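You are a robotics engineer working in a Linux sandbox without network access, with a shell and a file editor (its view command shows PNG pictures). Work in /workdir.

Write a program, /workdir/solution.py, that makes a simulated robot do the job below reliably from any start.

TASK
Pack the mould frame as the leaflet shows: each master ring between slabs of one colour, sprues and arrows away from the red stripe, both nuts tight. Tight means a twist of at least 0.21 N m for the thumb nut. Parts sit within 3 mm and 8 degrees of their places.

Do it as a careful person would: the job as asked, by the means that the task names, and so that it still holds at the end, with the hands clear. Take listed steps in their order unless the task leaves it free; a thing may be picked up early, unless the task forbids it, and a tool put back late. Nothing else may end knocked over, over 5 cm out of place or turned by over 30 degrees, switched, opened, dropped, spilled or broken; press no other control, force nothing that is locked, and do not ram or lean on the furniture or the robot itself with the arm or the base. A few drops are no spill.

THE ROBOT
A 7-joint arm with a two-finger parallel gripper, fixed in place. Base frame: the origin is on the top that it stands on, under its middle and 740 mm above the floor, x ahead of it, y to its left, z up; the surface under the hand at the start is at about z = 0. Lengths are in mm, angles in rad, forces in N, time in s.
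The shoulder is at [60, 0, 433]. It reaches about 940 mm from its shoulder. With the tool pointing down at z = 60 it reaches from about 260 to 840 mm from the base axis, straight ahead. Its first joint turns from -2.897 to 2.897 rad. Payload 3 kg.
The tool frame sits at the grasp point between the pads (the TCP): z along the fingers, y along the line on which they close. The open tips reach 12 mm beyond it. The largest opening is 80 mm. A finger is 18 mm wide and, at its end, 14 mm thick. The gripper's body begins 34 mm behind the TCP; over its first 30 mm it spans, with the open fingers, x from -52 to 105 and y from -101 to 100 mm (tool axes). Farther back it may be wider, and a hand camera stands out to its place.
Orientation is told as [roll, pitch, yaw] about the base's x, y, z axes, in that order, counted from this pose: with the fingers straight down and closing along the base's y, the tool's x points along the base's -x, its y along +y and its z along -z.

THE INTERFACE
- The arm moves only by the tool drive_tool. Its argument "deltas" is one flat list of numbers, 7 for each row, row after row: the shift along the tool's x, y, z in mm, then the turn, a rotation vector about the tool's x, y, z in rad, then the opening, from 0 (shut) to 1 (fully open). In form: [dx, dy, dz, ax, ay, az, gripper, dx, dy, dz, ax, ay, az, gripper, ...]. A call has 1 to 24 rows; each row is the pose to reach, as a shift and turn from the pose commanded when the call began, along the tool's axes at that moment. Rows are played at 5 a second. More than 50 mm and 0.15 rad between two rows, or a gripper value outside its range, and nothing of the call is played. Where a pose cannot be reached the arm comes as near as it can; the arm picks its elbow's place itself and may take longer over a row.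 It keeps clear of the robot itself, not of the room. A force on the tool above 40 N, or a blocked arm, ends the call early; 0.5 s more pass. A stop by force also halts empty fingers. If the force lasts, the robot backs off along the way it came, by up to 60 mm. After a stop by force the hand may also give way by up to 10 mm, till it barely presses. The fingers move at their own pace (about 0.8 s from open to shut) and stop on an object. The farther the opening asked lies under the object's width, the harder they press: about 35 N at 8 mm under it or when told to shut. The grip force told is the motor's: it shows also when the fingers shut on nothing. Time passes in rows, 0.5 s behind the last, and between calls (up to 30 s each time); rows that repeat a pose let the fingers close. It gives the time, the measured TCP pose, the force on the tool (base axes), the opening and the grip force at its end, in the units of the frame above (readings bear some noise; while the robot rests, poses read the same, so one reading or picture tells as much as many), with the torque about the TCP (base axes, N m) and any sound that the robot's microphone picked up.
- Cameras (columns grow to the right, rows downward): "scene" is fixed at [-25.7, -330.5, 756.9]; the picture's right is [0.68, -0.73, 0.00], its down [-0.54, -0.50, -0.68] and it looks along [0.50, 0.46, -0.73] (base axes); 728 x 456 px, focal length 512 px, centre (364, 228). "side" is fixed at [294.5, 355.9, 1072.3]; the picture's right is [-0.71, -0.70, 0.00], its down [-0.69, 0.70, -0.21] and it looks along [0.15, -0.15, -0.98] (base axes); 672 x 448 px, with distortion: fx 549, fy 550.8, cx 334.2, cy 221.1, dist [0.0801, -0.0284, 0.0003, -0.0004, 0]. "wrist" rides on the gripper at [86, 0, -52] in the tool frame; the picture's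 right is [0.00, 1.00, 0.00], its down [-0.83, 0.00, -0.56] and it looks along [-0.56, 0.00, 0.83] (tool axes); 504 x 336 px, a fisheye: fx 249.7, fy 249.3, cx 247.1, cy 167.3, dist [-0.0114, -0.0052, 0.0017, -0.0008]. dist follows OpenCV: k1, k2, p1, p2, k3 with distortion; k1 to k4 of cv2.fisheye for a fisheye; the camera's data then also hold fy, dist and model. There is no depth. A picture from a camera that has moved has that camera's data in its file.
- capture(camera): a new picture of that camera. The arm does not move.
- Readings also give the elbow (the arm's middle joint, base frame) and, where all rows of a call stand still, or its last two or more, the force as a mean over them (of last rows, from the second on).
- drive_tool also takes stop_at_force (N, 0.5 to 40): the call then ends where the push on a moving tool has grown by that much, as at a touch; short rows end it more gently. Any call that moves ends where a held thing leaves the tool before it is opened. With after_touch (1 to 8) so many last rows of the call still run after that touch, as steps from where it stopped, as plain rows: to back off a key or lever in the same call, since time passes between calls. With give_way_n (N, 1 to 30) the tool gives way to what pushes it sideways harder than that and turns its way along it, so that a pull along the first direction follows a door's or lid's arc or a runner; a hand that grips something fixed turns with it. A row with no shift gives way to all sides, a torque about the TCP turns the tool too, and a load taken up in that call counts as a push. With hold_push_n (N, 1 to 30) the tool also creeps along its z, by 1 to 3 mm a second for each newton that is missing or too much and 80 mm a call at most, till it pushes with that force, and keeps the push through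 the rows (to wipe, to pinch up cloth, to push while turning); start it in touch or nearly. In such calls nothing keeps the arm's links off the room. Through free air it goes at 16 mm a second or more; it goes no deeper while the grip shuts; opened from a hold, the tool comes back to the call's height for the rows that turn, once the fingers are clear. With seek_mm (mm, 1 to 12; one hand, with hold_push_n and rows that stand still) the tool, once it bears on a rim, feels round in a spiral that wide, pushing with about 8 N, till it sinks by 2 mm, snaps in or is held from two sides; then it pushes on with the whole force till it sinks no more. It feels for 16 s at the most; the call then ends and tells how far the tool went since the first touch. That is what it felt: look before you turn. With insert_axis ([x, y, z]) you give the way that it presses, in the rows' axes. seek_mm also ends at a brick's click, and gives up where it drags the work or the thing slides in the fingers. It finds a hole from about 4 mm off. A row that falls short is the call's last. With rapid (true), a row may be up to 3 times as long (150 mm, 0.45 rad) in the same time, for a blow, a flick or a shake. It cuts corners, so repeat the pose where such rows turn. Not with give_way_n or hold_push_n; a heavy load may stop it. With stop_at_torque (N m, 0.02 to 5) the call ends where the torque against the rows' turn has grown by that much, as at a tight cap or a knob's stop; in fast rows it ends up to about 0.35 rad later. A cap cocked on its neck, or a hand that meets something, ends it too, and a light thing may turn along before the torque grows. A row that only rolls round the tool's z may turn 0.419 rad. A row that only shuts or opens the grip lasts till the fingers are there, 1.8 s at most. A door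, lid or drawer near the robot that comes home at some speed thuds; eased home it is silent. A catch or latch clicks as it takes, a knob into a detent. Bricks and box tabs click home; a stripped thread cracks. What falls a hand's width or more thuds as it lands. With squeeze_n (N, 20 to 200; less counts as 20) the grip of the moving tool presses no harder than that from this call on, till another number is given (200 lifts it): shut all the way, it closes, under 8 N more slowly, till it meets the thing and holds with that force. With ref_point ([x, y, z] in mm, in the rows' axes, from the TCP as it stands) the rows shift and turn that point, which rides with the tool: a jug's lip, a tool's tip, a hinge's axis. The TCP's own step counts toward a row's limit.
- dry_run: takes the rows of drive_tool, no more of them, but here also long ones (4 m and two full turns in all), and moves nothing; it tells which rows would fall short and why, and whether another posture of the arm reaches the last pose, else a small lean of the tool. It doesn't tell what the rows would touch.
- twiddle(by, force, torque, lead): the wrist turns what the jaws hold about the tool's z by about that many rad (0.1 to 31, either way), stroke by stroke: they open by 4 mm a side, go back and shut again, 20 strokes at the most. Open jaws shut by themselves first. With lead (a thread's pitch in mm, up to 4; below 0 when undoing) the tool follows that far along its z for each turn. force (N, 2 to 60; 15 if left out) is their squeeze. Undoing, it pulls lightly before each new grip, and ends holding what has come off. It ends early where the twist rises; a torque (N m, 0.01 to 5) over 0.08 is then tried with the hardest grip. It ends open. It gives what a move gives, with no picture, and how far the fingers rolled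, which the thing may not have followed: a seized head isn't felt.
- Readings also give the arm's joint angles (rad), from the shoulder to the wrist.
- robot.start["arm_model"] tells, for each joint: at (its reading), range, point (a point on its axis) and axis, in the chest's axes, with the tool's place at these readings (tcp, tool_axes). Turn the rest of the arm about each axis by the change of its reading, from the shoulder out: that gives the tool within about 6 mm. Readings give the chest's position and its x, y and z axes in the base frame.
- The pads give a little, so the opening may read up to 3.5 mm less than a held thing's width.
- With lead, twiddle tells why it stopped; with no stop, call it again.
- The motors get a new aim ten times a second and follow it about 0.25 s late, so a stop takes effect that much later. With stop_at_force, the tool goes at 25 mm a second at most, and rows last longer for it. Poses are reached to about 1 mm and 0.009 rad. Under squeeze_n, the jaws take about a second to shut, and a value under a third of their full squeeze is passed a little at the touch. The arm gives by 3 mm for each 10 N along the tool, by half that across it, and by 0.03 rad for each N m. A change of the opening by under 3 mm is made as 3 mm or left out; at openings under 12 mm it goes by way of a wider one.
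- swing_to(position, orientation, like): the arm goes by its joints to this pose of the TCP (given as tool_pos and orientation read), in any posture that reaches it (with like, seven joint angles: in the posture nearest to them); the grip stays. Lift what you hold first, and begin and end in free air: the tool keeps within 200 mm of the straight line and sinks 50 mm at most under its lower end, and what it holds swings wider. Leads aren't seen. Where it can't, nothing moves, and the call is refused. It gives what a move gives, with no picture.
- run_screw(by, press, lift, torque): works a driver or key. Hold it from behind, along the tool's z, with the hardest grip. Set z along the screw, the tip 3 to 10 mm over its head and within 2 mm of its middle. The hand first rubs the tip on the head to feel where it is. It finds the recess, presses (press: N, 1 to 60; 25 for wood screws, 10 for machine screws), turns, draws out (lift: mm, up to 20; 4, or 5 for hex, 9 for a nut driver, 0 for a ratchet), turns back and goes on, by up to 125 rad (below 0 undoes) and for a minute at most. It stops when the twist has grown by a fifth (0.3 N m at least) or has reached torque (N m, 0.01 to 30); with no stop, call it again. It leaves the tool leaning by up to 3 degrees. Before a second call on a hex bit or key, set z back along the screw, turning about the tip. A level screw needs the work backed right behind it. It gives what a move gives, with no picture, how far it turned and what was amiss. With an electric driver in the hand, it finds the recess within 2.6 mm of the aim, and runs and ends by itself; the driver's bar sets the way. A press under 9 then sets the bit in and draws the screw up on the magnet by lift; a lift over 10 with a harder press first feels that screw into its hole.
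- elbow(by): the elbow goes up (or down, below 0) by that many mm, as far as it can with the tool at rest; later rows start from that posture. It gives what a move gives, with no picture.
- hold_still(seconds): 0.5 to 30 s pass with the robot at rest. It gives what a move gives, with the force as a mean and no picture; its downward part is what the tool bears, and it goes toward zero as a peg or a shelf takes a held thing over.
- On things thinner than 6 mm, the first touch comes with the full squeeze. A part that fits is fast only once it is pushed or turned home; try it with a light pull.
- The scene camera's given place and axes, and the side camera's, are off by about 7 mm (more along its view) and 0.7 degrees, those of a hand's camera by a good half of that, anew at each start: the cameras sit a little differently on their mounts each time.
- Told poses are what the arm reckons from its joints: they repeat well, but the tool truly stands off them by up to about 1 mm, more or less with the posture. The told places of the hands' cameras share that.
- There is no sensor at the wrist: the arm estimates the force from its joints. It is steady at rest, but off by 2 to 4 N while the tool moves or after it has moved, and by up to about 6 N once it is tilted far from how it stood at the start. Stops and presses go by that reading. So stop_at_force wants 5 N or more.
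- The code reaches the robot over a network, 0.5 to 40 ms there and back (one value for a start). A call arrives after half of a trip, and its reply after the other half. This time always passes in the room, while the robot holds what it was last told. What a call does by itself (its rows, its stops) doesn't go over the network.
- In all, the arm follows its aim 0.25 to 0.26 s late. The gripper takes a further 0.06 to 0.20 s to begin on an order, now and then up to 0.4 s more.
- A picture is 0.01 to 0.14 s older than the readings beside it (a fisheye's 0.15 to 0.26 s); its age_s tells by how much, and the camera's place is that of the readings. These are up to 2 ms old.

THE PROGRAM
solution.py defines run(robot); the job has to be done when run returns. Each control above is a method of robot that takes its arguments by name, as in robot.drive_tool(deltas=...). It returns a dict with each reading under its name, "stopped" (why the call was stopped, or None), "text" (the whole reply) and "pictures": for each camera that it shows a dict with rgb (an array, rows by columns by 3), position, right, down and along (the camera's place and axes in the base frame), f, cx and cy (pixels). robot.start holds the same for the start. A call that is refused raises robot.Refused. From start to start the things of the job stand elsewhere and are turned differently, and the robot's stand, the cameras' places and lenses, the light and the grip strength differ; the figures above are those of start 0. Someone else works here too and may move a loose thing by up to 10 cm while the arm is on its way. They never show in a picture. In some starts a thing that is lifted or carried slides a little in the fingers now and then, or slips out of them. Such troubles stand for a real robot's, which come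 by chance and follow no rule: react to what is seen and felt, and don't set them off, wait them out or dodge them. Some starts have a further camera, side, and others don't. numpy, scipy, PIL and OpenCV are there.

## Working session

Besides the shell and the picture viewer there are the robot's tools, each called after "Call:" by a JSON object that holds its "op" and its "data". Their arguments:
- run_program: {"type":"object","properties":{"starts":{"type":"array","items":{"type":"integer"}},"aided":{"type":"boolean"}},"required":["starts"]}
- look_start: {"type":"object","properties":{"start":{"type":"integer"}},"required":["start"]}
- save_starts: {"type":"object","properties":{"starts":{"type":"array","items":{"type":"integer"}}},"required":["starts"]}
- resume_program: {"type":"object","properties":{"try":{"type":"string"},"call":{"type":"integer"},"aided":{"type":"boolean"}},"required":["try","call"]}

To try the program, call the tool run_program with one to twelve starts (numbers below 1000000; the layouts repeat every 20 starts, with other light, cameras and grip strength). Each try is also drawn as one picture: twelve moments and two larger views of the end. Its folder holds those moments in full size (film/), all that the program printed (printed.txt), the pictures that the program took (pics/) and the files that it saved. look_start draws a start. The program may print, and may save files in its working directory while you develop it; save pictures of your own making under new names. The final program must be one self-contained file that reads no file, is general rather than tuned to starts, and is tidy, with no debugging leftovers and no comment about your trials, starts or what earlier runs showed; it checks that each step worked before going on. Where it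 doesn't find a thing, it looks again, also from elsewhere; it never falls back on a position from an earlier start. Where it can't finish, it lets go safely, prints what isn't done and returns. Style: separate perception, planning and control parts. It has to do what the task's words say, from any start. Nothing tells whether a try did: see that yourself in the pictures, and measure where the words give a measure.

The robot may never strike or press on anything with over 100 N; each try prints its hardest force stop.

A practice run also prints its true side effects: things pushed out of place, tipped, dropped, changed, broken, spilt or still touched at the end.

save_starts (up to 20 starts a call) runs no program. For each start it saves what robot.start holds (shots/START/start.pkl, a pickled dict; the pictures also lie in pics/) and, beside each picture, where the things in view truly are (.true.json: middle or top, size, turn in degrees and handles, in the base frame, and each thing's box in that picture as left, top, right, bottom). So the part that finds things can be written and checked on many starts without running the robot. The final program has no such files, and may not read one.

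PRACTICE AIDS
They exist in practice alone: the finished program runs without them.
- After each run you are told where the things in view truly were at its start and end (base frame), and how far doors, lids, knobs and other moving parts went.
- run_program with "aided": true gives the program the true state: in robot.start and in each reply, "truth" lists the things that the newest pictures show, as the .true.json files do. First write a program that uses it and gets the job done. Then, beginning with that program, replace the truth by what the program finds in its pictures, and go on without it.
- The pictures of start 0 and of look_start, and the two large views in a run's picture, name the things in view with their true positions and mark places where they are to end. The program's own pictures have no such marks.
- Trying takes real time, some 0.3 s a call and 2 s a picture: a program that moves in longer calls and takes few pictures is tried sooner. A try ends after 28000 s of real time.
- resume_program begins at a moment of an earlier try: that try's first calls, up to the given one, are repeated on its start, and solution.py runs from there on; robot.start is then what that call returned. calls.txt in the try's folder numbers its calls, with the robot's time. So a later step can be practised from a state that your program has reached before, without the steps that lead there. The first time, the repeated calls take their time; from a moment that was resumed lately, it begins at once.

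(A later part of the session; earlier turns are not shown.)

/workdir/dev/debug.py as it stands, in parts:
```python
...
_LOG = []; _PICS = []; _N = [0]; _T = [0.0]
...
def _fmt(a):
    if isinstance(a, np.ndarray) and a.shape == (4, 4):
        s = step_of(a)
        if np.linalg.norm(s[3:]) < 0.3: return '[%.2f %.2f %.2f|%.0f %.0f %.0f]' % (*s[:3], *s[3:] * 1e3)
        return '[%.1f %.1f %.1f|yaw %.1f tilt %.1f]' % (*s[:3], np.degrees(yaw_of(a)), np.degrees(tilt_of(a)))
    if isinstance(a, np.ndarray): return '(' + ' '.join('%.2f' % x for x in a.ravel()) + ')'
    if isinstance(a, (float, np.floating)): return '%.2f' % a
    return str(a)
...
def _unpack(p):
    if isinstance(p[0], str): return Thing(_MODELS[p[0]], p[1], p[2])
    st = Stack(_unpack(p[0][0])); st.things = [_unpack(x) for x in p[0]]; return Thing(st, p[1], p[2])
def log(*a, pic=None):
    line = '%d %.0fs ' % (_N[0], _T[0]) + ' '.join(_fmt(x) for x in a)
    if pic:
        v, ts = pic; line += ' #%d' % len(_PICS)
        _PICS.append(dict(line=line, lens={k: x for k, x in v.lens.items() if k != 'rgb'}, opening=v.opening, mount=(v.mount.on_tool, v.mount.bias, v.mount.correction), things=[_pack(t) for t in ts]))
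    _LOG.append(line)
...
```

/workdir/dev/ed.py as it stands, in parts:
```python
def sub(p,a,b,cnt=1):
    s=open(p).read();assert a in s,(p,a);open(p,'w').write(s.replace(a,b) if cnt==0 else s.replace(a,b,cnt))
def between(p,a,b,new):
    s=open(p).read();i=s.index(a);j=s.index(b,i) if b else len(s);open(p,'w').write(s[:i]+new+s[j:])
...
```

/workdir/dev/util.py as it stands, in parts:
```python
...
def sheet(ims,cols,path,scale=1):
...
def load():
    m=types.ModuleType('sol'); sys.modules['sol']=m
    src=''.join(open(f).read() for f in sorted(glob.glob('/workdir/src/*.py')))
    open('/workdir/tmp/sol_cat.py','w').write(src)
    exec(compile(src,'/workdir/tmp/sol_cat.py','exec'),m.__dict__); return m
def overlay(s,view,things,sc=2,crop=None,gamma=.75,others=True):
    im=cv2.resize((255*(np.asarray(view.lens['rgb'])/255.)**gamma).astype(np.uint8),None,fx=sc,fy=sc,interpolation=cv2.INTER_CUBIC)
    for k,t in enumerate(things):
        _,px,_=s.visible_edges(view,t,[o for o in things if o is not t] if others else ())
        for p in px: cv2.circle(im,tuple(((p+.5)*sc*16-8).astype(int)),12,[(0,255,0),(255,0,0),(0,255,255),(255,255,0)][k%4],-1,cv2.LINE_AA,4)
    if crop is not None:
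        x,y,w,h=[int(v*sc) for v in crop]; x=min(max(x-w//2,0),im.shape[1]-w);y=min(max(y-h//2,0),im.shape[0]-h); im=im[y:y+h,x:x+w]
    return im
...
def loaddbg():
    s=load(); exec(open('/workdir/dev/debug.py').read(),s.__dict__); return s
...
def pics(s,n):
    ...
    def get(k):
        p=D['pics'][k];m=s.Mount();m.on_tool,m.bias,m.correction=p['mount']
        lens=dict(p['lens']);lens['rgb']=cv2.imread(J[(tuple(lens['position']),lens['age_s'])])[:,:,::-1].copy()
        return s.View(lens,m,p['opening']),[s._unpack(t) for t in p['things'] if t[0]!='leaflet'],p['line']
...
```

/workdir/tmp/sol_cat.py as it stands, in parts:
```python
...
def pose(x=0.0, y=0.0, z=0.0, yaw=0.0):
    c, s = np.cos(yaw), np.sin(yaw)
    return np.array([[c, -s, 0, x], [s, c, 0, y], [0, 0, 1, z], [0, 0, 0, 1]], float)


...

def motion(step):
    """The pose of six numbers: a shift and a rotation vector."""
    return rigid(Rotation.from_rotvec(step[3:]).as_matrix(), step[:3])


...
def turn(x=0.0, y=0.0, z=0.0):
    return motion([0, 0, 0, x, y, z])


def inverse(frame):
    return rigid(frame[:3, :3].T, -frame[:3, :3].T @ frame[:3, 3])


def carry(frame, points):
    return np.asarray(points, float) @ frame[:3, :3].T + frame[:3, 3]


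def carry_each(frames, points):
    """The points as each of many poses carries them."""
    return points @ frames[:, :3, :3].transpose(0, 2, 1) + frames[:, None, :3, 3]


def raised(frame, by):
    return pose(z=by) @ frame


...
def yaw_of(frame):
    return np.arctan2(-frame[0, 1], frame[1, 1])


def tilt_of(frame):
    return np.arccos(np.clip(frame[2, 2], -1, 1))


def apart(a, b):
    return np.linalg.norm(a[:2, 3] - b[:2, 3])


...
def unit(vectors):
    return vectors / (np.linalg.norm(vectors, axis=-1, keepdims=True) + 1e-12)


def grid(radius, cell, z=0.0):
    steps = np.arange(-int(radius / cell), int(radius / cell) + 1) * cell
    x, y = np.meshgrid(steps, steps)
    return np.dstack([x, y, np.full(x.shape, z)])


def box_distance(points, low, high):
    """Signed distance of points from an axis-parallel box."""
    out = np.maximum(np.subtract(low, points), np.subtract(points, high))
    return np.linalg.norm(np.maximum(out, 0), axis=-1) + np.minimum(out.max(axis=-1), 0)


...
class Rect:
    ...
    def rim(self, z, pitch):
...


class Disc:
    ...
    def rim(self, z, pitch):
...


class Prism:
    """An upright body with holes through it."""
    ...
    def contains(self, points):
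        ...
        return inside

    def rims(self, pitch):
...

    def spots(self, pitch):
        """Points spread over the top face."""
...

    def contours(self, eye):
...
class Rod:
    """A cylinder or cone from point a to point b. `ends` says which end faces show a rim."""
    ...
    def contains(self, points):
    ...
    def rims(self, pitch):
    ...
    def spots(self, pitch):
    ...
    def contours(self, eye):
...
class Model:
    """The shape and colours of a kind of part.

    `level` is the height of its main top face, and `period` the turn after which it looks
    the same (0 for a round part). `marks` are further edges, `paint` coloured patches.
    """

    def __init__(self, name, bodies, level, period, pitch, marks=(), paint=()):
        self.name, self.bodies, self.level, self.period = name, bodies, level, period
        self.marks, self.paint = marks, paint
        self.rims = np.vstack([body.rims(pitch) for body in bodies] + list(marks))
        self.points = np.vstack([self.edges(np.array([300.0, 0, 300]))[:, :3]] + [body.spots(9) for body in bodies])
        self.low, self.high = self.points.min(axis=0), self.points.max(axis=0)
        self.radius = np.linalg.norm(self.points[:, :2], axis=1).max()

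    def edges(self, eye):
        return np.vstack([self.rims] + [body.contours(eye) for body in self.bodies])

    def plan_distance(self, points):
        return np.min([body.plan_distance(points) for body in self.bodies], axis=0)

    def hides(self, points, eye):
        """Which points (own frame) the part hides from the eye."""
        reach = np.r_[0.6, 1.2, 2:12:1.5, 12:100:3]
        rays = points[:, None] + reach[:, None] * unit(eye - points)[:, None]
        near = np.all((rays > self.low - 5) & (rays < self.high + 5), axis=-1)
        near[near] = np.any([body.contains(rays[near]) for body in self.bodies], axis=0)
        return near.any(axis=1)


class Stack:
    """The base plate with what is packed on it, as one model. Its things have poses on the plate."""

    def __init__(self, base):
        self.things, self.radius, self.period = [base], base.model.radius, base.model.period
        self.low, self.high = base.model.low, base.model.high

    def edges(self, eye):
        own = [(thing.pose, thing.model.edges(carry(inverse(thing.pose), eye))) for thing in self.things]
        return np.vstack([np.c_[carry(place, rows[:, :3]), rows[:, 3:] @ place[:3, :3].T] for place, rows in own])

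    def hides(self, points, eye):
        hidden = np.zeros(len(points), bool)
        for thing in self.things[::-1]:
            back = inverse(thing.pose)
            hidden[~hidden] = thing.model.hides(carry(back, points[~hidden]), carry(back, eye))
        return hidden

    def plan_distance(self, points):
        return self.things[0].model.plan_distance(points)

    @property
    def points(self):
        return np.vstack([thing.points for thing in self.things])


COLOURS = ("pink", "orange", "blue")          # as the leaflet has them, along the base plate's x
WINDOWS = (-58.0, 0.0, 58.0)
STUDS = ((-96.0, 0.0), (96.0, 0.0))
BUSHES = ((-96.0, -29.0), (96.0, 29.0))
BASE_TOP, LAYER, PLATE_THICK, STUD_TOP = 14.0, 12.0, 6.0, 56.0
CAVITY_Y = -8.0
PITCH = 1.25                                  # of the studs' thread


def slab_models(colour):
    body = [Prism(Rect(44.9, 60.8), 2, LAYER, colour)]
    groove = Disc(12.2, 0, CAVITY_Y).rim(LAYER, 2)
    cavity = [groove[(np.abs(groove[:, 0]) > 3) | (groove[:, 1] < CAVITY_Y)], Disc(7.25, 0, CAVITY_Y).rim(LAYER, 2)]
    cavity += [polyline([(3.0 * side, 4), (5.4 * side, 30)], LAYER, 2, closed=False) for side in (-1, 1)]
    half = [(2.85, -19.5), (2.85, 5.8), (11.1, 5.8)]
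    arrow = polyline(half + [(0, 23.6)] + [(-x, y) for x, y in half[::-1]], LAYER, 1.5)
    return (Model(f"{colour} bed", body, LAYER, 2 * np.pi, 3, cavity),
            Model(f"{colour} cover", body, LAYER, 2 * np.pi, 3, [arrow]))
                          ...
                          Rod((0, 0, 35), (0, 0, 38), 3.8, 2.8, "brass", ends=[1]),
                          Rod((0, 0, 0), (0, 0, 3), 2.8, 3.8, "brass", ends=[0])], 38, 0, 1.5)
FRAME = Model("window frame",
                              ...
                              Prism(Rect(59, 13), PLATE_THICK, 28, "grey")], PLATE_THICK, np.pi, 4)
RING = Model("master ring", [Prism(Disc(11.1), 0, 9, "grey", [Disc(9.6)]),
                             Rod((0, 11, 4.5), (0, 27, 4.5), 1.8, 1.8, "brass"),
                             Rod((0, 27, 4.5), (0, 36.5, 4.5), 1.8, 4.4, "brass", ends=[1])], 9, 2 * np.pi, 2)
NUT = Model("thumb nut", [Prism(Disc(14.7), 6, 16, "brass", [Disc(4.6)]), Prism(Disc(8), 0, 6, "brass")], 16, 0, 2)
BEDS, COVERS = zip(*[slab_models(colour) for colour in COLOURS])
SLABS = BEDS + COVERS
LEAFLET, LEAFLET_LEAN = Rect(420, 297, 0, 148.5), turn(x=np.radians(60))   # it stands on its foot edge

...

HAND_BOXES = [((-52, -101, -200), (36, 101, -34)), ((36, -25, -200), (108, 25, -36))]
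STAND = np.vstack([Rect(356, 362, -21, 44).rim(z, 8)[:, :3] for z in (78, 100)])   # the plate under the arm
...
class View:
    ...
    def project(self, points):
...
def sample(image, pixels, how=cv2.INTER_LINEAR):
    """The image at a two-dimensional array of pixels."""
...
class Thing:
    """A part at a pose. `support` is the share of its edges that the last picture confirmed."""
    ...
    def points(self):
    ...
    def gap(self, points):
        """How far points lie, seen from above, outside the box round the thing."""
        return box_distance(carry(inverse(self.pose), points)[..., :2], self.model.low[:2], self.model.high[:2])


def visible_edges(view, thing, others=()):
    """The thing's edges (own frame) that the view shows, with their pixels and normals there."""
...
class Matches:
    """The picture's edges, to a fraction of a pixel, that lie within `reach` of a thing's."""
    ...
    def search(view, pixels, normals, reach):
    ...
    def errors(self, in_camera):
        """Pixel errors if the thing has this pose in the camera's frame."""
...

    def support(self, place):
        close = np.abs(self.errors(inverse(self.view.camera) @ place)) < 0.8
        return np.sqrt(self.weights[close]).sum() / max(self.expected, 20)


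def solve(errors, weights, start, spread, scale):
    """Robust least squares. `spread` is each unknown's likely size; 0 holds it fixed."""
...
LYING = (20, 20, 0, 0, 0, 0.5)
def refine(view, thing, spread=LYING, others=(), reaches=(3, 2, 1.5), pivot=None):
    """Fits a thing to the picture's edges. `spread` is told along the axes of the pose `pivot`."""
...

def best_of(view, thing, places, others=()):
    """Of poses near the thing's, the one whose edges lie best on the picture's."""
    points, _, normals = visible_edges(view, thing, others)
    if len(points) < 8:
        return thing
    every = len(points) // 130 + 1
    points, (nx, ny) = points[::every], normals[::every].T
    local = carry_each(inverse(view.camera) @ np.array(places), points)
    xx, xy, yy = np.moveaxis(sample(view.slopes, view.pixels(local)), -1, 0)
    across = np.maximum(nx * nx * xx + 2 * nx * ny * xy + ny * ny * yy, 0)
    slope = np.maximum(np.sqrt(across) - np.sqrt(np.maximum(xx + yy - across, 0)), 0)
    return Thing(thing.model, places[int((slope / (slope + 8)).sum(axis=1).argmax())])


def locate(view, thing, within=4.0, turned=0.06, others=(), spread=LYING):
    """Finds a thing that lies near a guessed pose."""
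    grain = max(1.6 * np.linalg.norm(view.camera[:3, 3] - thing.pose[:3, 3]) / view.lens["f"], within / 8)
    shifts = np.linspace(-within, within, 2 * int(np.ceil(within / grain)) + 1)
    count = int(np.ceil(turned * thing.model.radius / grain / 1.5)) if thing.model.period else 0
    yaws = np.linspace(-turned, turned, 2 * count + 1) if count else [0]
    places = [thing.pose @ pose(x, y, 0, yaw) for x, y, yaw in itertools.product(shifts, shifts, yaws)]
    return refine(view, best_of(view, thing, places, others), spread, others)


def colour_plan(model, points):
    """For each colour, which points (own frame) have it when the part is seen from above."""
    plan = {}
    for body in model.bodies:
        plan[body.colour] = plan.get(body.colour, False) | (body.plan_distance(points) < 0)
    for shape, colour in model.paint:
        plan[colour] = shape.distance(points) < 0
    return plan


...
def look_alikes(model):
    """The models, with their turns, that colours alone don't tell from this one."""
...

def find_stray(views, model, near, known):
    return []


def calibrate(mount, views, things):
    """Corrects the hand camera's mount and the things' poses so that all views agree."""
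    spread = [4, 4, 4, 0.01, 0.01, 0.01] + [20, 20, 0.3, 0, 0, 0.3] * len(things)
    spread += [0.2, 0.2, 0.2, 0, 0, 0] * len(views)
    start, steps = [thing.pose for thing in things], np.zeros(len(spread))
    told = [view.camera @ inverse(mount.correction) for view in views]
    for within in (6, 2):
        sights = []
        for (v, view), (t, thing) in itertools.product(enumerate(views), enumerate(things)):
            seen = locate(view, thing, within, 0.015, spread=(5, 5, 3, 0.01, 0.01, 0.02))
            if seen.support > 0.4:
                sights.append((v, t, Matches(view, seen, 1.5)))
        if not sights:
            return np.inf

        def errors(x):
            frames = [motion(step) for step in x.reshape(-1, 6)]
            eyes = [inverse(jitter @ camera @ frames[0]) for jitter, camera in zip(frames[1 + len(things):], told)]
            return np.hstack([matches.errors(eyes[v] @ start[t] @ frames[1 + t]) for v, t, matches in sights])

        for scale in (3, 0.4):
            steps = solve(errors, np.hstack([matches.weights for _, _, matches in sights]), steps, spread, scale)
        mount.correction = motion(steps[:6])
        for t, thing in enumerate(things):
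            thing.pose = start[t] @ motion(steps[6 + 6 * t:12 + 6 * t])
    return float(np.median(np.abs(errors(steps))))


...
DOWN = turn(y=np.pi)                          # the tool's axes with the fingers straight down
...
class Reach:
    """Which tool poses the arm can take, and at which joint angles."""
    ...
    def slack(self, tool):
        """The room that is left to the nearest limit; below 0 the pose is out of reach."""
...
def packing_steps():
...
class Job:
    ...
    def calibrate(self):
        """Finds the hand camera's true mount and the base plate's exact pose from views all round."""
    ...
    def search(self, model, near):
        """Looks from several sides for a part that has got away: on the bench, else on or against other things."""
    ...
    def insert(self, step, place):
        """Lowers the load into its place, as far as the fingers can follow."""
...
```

Call:
{"op": "run_program", "data": {"starts": [0], "aided": true}}

```text
start 0: the program ran to its end; ended at 106 s after 126 calls; force stops 0; side effects: none; picture: runs/025_start0/film.png
truly, at the start (base frame, mm): guide pin middle [744.0, 278.0, 23.0], turned 43.0 degrees; guide pin middle [700.0, 237.0, 23.0], turned 43.0 degrees; window frame middle [235.0, 15.0, 6.0], turned -135.0 degrees; window frame middle [333.0, -85.0, 6.0], turned -129.0 degrees; pink rubber bed middle [508.0, 389.0, 6.0], turned -99.0 degrees; pink rubber cover middle [682.0, 325.0, 6.0], turned -137.0 degrees; master ring middle [441.0, 310.0, 5.0], turned 104.0 degrees; orange rubber bed middle [631.0, 390.0, 6.0], turned -138.0 degrees; orange rubber cover middle [749.0, 405.0, 6.0], turned -162.0 degrees; master ring middle [414.0, 234.0, 5.0], turned 135.0 degrees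; blue rubber bed middle [539.0, 505.0, 6.0], turned -168.0 degrees; blue rubber cover middle [623.0, 258.0, 6.0], turned -133.0 degrees; master ring middle [364.0, 172.0, 5.0], turned 105.0 degrees; press plate middle [592.0, 69.0, 14.0], turned -133.0 degrees; thumb nut middle [482.0, -88.0, 8.0], turned 61.0 degrees; thumb nut middle [409.0, -151.0, 8.0], turned 82.0 degrees
truly, at the end (base frame, mm): guide pin middle [744.0, 278.0, 23.0], turned 43.0 degrees; guide pin middle [700.0, 237.0, 23.0], turned 43.0 degrees; window frame middle [235.0, 15.0, 6.0], turned -135.0 degrees; window frame middle [333.0, -85.0, 6.0], turned -129.0 degrees; pink rubber bed middle [508.0, 389.0, 6.0], turned -99.0 degrees; pink rubber cover middle [682.0, 325.0, 6.0], turned -137.0 degrees; master ring middle [441.0, 310.0, 5.0], turned 104.0 degrees; orange rubber bed middle [631.0, 390.0, 6.0], turned -138.0 degrees; orange rubber cover middle [749.0, 405.0, 6.0], turned -162.0 degrees; master ring middle [414.0, 234.0, 5.0], turned 135.0 degrees; blue rubber bed middle [539.0, 505.0, 6.0], turned -168.0 degrees; blue rubber cover middle [623.0, 258.0, 6.0], turned -133.0 degrees; master ring middle [364.0, 172.0, 5.0], turned 105.0 degrees; press plate middle [592.0, 69.0, 14.0], turned -133.0 degrees; thumb nut middle [482.0, -88.0, 8.0], turned 61.0 degrees; thumb nut middle [409.0, -151.0, 8.0], turned 82.0 degrees
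```

```bash
cd /workdir/dev && python3 - <<'E'
from util import *
import re
s=loaddbg();R=s.Reach(pickle.load(open('/workdir/shots/0/start.pkl','rb')))
D=pickle.load(open('/workdir/runs/025_start0/dry.pkl','rb'))
print(D[0][3][:500]);print(D[5][3][:700])
b=1.1;last=None
for r,ph,sg,t in D:
    m=re.search(r'[Rr]ows? (\d+)',t);real=6*(int(m.group(1))-1) if m else 72
    T=lambda a: s.pose(60,0,30,b)@s.pose(r,0,0,np.radians(ph))@s.DOWN@s.turn(y=np.radians(a))
    mine=next((6*k-6 for k in range(1,13) if R.slack(T(sg*6*k))<0),72)
    if r!=last: print('\nr',r,end=': ');last=r
    print(f'{ph}{"+" if sg>0 else "-"} {real}/{mine}{"!" if mine>real else " "}',end=' ')
E
```

```text
would fall short: row 1, 2, 3, 4, 5, 6, 7, 8, 9, 10, 11, 12 (row 1: the arm would meet the robot's body; short by 39.0 mm and 0.035 rad; another posture of the arm reaches the last pose)
would fall short: row 1, 2, 3, 4, 5, 6, 7, 8, 9, 10, 11, 12 (row 1: the arm would meet the robot's body; short by 32.0 mm and 0.035 rad; no clear posture reaches the last pose from here)

r 300: -90+ 0/72! -90- 0/36! -45+ 72/72  -45- 24/36! 0+ 0/72! 0- 0/18! 45+ 72/72  45- 0/36! 90+ 0/72! 90- 0/72! 135+ 30/36! 135- 72/72  180+ 18/18  180- 72/72  
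r 380: -90+ 72/72  -90- 48/48  -45+ 72/72  -45- 36/72! 0+ 72/72  0- 36/48! 45+ 72/72  45- 72/72  90+ 72/72  90- 72/72  135+ 72/72  135- 72/72  180+ 36/48! 180- 72/72  
r 460: -90+ 72/72  -90- 60/60  -45+ 72/72  -45- 72/72  0+ 72/72  0- 36/72! 45+ 72/72  45- 72/72  90+ 72/72  90- 72/72  135+ 72/72  135- 72/72  180+ 42/72! 180- 72/72  
r 540: -90+ 72/72  -90- 72/72  -45+ 72/72  -45- 72/72  0+ 60/60  0- 42/72! 45+ 72/72  45- 72/72  90+ 72/72  90- 72/72  135+ 72/72  135- 72/72  180+ 42/72! 180- 60/60  
r 620: -90+ 72/72  -90- 72/72  -45+ 54/48  -45- 66/72! 0+ 42/36  0- 48/72! 45+ 54/48  45- 72/72  90+ 72/72  90- 72/72  135+ 72/72  135- 54/48  180+ 48/72! 180- 42/36  
r 700: -90+ 72/72  -90- 66/72! -45+ 30/24  -45- 66/72! 0+ 24/18  0- 54/72! 45+ 30/24  45- 72/72  90+ 72/72  90- 72/72  135+ 72/72  135- 30/24  180+ 54/72! 180- 24/18  
```

```bash
cd /workdir && cat dev/ed.py && cp -r src tmp/src_v3 && cat > tmp/e1.py <<'E'
import sys; sys.path.insert(0,'/workdir/dev')
from ed import *
# ---- geometry
sub(H,'''def inverse(frame):''','''def about(point, change):
    """A turn or other motion, made about a point."""
    return pose(*point) @ change @ pose(*-point)


def inverse(frame):''')
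# ---- models
sub(M,'''    the same (0 for a round part). `marks` are further edges, `paint` coloured patches.
    """

    def __init__(self, name, bodies, level, period, pitch, marks=(), paint=()):
        self.name, self.bodies, self.level, self.period = name, bodies, level, period
        self.marks, self.paint = marks, paint
        self.rims = np.vstack([body.rims(pitch) for body in bodies] + list(marks))
        self.points = np.vstack([self.edges(np.array([300.0, 0, 300]))[:, :3]] + [body.spots(9) for body in bodies])
        self.low, self.high = self.points.min(axis=0), self.points.max(axis=0)
        self.radius = np.linalg.norm(self.points[:, :2], axis=1).max()
''','''    the same (0 for a round part). `marks` are further edges, `paint` coloured patches, and
    `rests` the tilts about its y, in degrees, at which it can lie on the bench.
    """

    def __init__(self, name, bodies, level, period, pitch, marks=(), paint=(), rests=(0,)):
        self.name, self.bodies, self.level, self.period = name, bodies, level, period
        self.marks, self.paint, self.rests = marks, paint, np.radians(rests)
        self.rims = np.vstack([body.rims(pitch) for body in bodies] + list(marks))
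        sides = [body.contours(eye)[:, :3] for body in bodies for eye in 300 * np.eye(3)[:2]]
        self.points = np.vstack([self.rims[:, :3]] + sides + [body.spots(9) for body in bodies])
        self.low, self.high = self.points.min(axis=0), self.points.max(axis=0)
        self.radius = np.linalg.norm(self.points[:, :2], axis=1).max()

    def nearest_rest(self, tilt):
        return self.rests[np.abs(self.rests - tilt).argmin()]
''')
sub(M,'''RING = Model("master ring", [Prism(Disc(11.1), 0, 9, "grey", [Disc(9.6)]),
                             Rod((0, 11, 4.5), (0, 27, 4.5), 1.8, 1.8, "brass"),
                             Rod((0, 27, 4.5), (0, 36.5, 4.5), 1.8, 4.4, "brass", ends=[1])], 9, 2 * np.pi, 2)
NUT = Model("thumb nut", [Prism(Disc(14.7), 6, 16, "brass", [Disc(4.6)]), Prism(Disc(8), 0, 6, "brass")], 16, 0, 2)
''','''RING = Model("master ring", [Prism(Disc(11.1), 0, 9, "grey", [Disc(9.6)]),
                             Rod((0, 11, 4.5), (0, 27, 4.5), 1.8, 1.8, "brass"),
                             Rod((0, 27, 4.5), (0, 36.5, 4.5), 1.8, 4.4, "brass", ends=[1])],
             9, 2 * np.pi, 2, rests=(0, 90))
NUT = Model("thumb nut", [Prism(Disc(8), 0, 6, "brass"), Prism(Disc(14.7), 6, 16, "brass", [Disc(4.6)])],
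            16, 0, 2, [Disc(4.6).rim(0, 2)], rests=(0, 42, 90, 180))
''')
sub(M,'''Rod((0, 0, 0), (0, 0, 3), 2.8, 3.8, "brass", ends=[0])], 38, 0, 1.5)''','''Rod((0, 0, 0), (0, 0, 3), 2.8, 3.8, "brass", ends=[0])], 38, 0, 1.5, rests=(0, 90))''')
sub(M,'''HAND_BOXES = [((-52, -101, -200), (36, 101, -34)), ((36, -25, -200), (108, 25, -36))]''',
'''HAND_BOXES = [((-45, -101, -45), (36, 101, -34)), ((-52, -101, -260), (36, 101, -45)),
              ((36, -25, -56), (98, 25, -48)), ((36, -25, -260), (108, 25, -56))]''')
E
python3 tmp/e1.py; grep -n "refine(" src/*.py | cut -c1-150
```

```text
def sub(p,a,b,cnt=1):
    s=open(p).read();assert a in s,(p,a);open(p,'w').write(s.replace(a,b) if cnt==0 else s.replace(a,b,cnt))
def between(p,a,b,new):
    s=open(p).read();i=s.index(a);j=s.index(b,i) if b else len(s);open(p,'w').write(s[:i]+new+s[j:])
H,M,P,L,C,J=['/workdir/src/'+n+'.py' for n in ('00_head','10_models','20_perception','30_planning','40_control','50_job')]
src/20_perception.py:205:def refine(view, thing, spread=LYING, others=(), reaches=(3, 2, 1.5), pivot=None):
src/20_perception.py:241:    return refine(view, best_of(view, thing, places, others), spread, others)
src/20_perception.py:355:    unmoved = refine(view, part, firm, others, pivot=view.tool)
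src/20_perception.py:356:    slid = [refine(view, Thing(part.model, raised(part.pose, -depth)), (0.3, 0.5, 2, *firm[3:]), others, pivot=view.tool)
src/50_job.py:182:        seen = refine(view, Thing(model, part.pose), (0.6, 1, 0.2, 0.003, 0.003, 0.02), self.known(part), pivot=view.tool)
src/50_job.py:218:            mould = refine(view, self.mould, STEADY, [part], pivot=self.mould.pose @ place)
src/50_job.py:260:        mould = refine(view, self.mould, STEADY, [part], pivot=part.pose)
src/50_job.py:261:        part = refine(view, Thing(step.model, mould.pose @ step.seat), (1, 1, 0.3, 0.005, 0.005, 0.05), [mould])
```

```bash
cd /workdir && cat > tmp/e2.py <<'E'
import sys; sys.path.insert(0,'/workdir/dev')
from ed import *
between(P,'def refine(','def best_of(','''def refine(views, thing, spread=LYING, others=(), pivot=None):
    """Fits a thing to the pictures' edges. `spread` is told along the axes of the pose `pivot`, else of the bench."""
    pivot = pose(*thing.pose[:3, 3]) if pivot is None else pivot
    before, after = [inverse(view.camera) @ pivot for view in views], inverse(pivot) @ thing.pose
    step, place = np.zeros(6), thing.pose
    spread = np.multiply(spread, [1, 1, 1, 1, 1, thing.has_heading])
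    for reach in (3, 2, 1.5):
        sights = [Matches(view, Thing(thing.model, place), reach, others) for view in views]
        weights = np.hstack([matches.weights for matches in sights])
        if len(weights) < 8:
            return Thing(thing.model, thing.pose)
        step = solve(lambda s: np.hstack([m.errors(eye @ motion(s) @ after) for m, eye in zip(sights, before)]),
                     weights, step, spread, reach / 4)
        place = pivot @ motion(step) @ after
    return Thing(thing.model, place, sum(m.confirmed(place) for m in sights) / max(sum(m.expected for m in sights), 20))


''')
sub(P,'''    def support(self, place):
        close = np.abs(self.errors(inverse(self.view.camera) @ place)) < 0.8
        return np.sqrt(self.weights[close]).sum() / max(self.expected, 20)
''','''    def confirmed(self, place):
        close = np.abs(self.errors(inverse(self.view.camera) @ place)) < 0.8
        return np.sqrt(self.weights[close]).sum()
''')
sub(P,'''    @property
    def lies_flat(self):
        """Whether it lies on the bench itself."""
        return tilt_of(self.pose) < 0.01 and self.pose[2, 3] < 1.5
''','''    @property
    def middle(self):
        return carry(self.pose, (self.model.low + self.model.high) / 2)

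    @property
    def is_level(self):
        return tilt_of(self.pose) < 0.02

    @property
    def has_heading(self):
        return self.model.period > 0 or tilt_of(self.pose) > 0.1

    def grounded(self):
        """The thing raised or lowered till it touches the bench."""
        foot = self.pose[2, 3] if self.is_level else self.points[:, 2].min()
        return Thing(self.model, raised(self.pose, -foot))

    def tipped(self, tilt):
        """The thing tipped about its middle, on or back the way it leans, to this tilt."""
        axis = unit(np.cross((0, 0, 1), self.pose[:3, 2]))
        return Thing(self.model, about(self.middle, turn(*axis * (tilt - tilt_of(self.pose)))) @ self.pose)
''')
sub(P,'''        return box_distance(carry(inverse(self.pose), points)[..., :2], self.model.low[:2], self.model.high[:2])
''','''        back = pose(yaw=-yaw_of(self.pose))
        corners = carry(back @ self.pose, list(itertools.product(*zip(self.model.low, self.model.high))))[:, :2]
        return box_distance(carry(back, points)[..., :2], corners.min(axis=0), corners.max(axis=0))
''')
between(P,'    count = int(np.ceil(turned * thing.model.radius','def colour_plan','''    count = int(np.ceil(turned * thing.model.radius / grain / 1.5)) if thing.has_heading else 0
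    yaws = np.linspace(-turned, turned, 2 * count + 1) if count else [0]
    places = [about(thing.pose[:3, 3], pose(x, y, 0, yaw)) @ thing.pose
              for x, y, yaw in itertools.product(shifts, shifts, yaws)]
    return refine([view], best_of(view, thing, places, others), spread, others)


''')
between(P,'def best_of(','def locate(','''def edge_merit(slopes, pixels, normals):
    """For each row of pixels, how well the picture has edges with these normals there (0 to 1)."""
    (xx, xy, yy), (nx, ny) = np.moveaxis(sample(slopes, pixels), -1, 0), np.moveaxis(normals, -1, 0)
    across = np.maximum(nx * nx * xx + 2 * nx * ny * xy + ny * ny * yy, 0)
    slope = np.maximum(np.sqrt(across) - np.sqrt(np.maximum(xx + yy - across, 0)), 0)
    return (slope / (slope + 8)).mean(axis=1)


def best_of(view, thing, places, others=()):
    """Of poses near the thing's, the one whose edges lie best on the picture's."""
    points, _, normals = visible_edges(view, thing, others)
    if len(points) < 8:
        return thing
    every = len(points) // 130 + 1
    pixels = view.pixels(carry_each(inverse(view.camera) @ np.array(places), points[::every]))
    return Thing(thing.model, places[int(edge_merit(view.slopes, pixels, normals[::every]).argmax())])


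''')
sub(P,'refine(view, part, firm','refine([view], part, firm')
sub(P,'refine(view, Thing(part.model, raised','refine([view], Thing(part.model, raised')
between(P,'def find_stray(','def calibrate(','''class Traces:
    """What several views show of a kind of part, leaving out what known things account for."""

    def __init__(self, views, model, known, chance):
        self.views, self.model, self.chance = views, model, chance
        cloud = chance.uniform(model.low, model.high, (4000, 3))
        inside = {}
        for body in model.bodies:
            inside[body.colour] = inside.get(body.colour, False) | body.contains(cloud)
        self.fill = {colour: cloud[within][:50] for colour, within in inside.items()}
        self.rims = chance.permutation(model.rims)[:80]
        self.maps = [self.unexplained(view, known) for view in views]

    def unexplained(self, view, known):
        colours, slopes = {colour: view.colours[colour].copy() for colour in self.fill}, view.slopes.copy()
        for thing in known:
            for colour in colours.keys() & {body.colour for body in thing.model.bodies}:
                cv2.fillConvexPoly(colours[colour], cv2.convexHull(np.int32(view.project(thing.points).round())), 0)
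            for pixel in np.int32(visible_edges(view, thing, known)[1].round()).tolist():
                cv2.circle(slopes, pixel, 3, (0, 0, 0), -1)
        return colours, slopes

    def proposals(self, last, radius, count):
        """Random poses, most with the part on spots that have its colour in all views, some under its last pose."""
        model, chance, colour = self.model, self.chance, self.model.bodies[-1].colour
        space = np.vstack([grid(radius, 3, z) for z in range(2, 60, 3)]) + [*last[:2, 3], 0]
        shares = [sample(maps[0][colour], view.project(space)) for view, maps in zip(self.views, self.maps)]
        weights = np.mean(shares, axis=0, dtype=float).ravel() ** 7 + 1e-9
        spots = chance.choice(space.reshape(-1, 3), count, p=weights / weights.sum())
        askew = Rotation.from_rotvec(chance.normal(size=(count, 3)) * chance.random((count, 1)) * 18 / model.span)
        resting = np.c_[chance.choice(model.rests, count), chance.uniform(0, 2 * np.pi, count)]
        turns = askew * Rotation.from_euler("yz", resting)
        spread = poses_of(turns, spots - turns.apply(chance.choice(self.fill[colour], count)))
        under = last[:3, 3] * np.c_[np.ones((count, 2)), chance.random(count)] + chance.normal(0, 8, (count, 3))
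        return np.vstack([spread, poses_of(askew * Rotation.from_matrix(last[:3, :3]), under)[:count // 4]])

    def merit(self, places):
        total = np.minimum(carry_each(places, self.rims[:, :3])[..., 2].min(axis=1) + 1, 0) / 10
        for view, (colours, slopes) in zip(self.views, self.maps):
            local = inverse(view.camera) @ places
            for colour, points in self.fill.items():
                total += sample(colours[colour], view.pixels(carry_each(local, points))).mean(axis=1) / len(self.fill)
            pixels = view.pixels(carry_each(local, self.rims[:, :3]))
            along = unit(view.pixels(carry_each(local, self.rims[:, :3] + self.rims[:, 3:])) - pixels)
            total += len(self.rims) / 50 * edge_merit(slopes, pixels, along[..., ::-1] * [1, -1])
        return total

    def climb(self, places):
        """Improves the best of the poses by random steps that get ever smaller. Gives a few that differ."""
        middle = (self.model.low + self.model.high) / 2
        merits = self.merit(places)
        for size, count in zip(np.geomspace(5, 0.8, 16), np.geomspace(300, 8, 16).astype(int)):
            places = self.distinct(places[np.argsort(-merits)], count)
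            steps = self.chance.normal(size=(2400 // len(places), len(places), 6))
            steps *= size * self.chance.random(steps.shape) ** 2
            steps[0] = 0
            turns = Rotation.from_rotvec(steps.reshape(-1, 6)[:, 3:] * 2 / self.model.span)
            changes = poses_of(turns, steps.reshape(-1, 6)[:, :3] + middle - turns.apply(middle))
            trials = places @ changes.reshape(len(steps), -1, 4, 4)
            merits = self.merit(trials.reshape(-1, 4, 4)).reshape(len(steps), -1)
            places, merits = trials[merits.argmax(axis=0), np.arange(len(places))], merits.max(axis=0)
        return places

    def distinct(self, places, count):
        """The first so many of the poses that differ from those before them."""
        marks = carry_each(places, np.array([[0, 0, 0], [0, 0, 20], [0, 20 * (self.model.period > 0), 0]]))
        kept, free = [], np.ones(len(places), bool)
        while free.any() and len(kept) < count:
            kept.append(free.argmax())
            free &= np.abs(marks - marks[kept[-1]]).max(axis=(1, 2)) > 3
        return places[kept]


def settle(views, thing, known):
    """Fits a thing to the views in any pose, but takes one in which it can rest where that fits as well."""
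    best = refine(views, thing, (3, 3, 3, 0.2, 0.2, 0.2), known)
    resting = best.tipped(best.model.nearest_rest(tilt_of(best.pose)))
    for guess, rise in ((resting.grounded(), 0), (resting, 3)):
        if np.abs(guess.points - best.points).max() < 4:
            fit = refine(views, guess, (3, 3, rise, 0, 0, 0.2), known)
            if fit.support > best.support - 0.06:
                return fit
    return best


def find_stray(views, model, last, known):
    """Finds a part round its last pose, however it lies: also tipped over, or on or against other things."""
    traces = Traces(views, model, known, np.random.default_rng(0))
    places = traces.climb(traces.proposals(last, 170, 8000))
    fits = [refine(views, Thing(m, place @ pose(yaw=yaw)), (3, 3, 3, 0.2, 0.2, 0.2), known)
            for place in places for m, yaw in look_alikes(model)]
    log('strays', [(_fmt(t.pose), _fmt(t.support), _fmt(m)) for t, m in zip(fits, traces.merit(np.array([t.pose for t in fits])))][:8])  # DBG
    best = settle(views, max(fits, key=lambda thing: thing.support), known)
    if not model.period:
        best.pose = pose(*best.pose[:3, 3], np.arctan2(best.pose[1, 2], best.pose[0, 2])) @ turn(y=tilt_of(best.pose))
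    for view in views: log('stray', best.model.name, best.pose, best.support, pic=(view, [best]))  # DBG
    return [best] if best.support > 0.45 else []


''')
sub(M,'''        self.radius = np.linalg.norm(self.points[:, :2], axis=1).max()

    def nearest''','''        self.radius = np.linalg.norm(self.points[:, :2], axis=1).max()
        self.span = np.linalg.norm(self.high - self.low)

    def nearest''')
sub(H,'''def motion(step):''','''def poses_of(turns, origins):
    frames = np.tile(np.eye(4), (len(origins), 1, 1))
    frames[:, :3, :3], frames[:, :3, 3] = turns.as_matrix(), origins
    return frames


def motion(step):''')
for a in ('refine(view, Thing(model','refine(view, self.mould','refine(view, Thing(step.model'): sub(J,a,a.replace('view','[view]'),0)
E
python3 tmp/e2.py; cat > dev/straytest.py <<'E'
"""straytest.py run step pic pic pic [model] -> stray search offline"""
from util import *
import time
s=loaddbg();ims=[]
def test(run,step,ks,drop=None):
    g=pics(s,run);st=g.states[step];V=[g(k)[0] for k in ks];model=s.packing_steps()[step].model
    mould=s._unpack(st['mould']);known=[s.Thing(t.model,mould.pose@t.pose) for t in mould.model.things]+[t for t in g(ks[0])[1] if not isinstance(t.model,s.Stack)]
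    last=s.pose(*drop);known=[t for t in known if not(t.model.bodies is model.bodies and s.apart(t.pose,last)<25)]
    t=time.time();s._LOG.clear();s._PICS.clear();f=s.find_stray(V,model,last,known);print(run,'%.1fs'%(time.time()-t));print(s._LOG[0][:900]);print(s._LOG[1])
    T=[s._unpack(s._PICS[0]['things'][0])]
    for v in V: u=v.project(T[0].middle);w=int(max(80,model.span*1.8));ims.append(overlay(s,v,T,300/w,(*u,w,w*.8)))
if __name__=='__main__':
    test('23_12',0,(10,11,12),(662,171,50))
    test('23_14',14,(98,99,100),(540,-40,48))
    sheet(ims,6,'/workdir/tmp/a.png')
E
cd dev; python3 straytest.py
```

```text
23_12 1.8s
0 0s strays [('[685.4 165.6 1.1|yaw 147.6 tilt 85.3]', '0.57', '3.15'), ('[653.1 186.3 4.1|yaw -34.9 tilt 90.5]', '0.83', '3.23'), ('[653.1 186.3 4.2|yaw -34.8 tilt 90.5]', '0.75', '3.21'), ('[654.4 186.8 -0.6|yaw 161.2 tilt 77.6]', '0.69', '2.96'), ('[682.5 161.1 10.6|yaw 138.2 tilt 103.7]', '0.57', '2.95'), ('[678.6 161.9 21.4|yaw 127.7 tilt 118.4]', '0.39', '2.56'), ('[684.2 165.8 -0.6|yaw 172.5 tilt 66.2]', '0.56', '2.67'), ('[656.5 181.3 21.2|yaw -18.7 tilt 125.1]', '0.48', '2.49')]
0 0s stray guide pin [653.3 186.5 3.3|yaw -34.9 tilt 90.0] 0.80 #0
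23_14 3.4s
0 0s strays [('[534.6 -38.0 14.7|yaw 74.3 tilt 87.8]', '0.60', '4.41'), ('[540.4 -17.2 15.0|yaw -104.8 tilt 90.6]', '0.53', '4.09'), ('[537.8 -35.2 7.6|yaw -123.1 tilt 48.5]', '0.43', '4.11'), ('[535.9 -19.9 14.3|yaw -94.0 tilt 72.7]', '0.36', '3.90'), ('[539.9 -33.3 2.9|yaw -116.1 tilt 31.5]', '0.44', '3.94'), ('[533.3 -32.8 22.4|yaw 163.6 tilt 131.9]', '0.38', '3.78'), ('[540.8 -23.0 7.2|yaw 47.5 tilt 41.6]', '0.39', '3.79'), ('[542.9 -32.4 3.8|yaw 165.3 tilt 38.9]', '0.40', '3.78')]
0 0s stray thumb nut [534.6 -38.1 14.7|yaw 73.6 tilt 90.0] 0.58 #0
```

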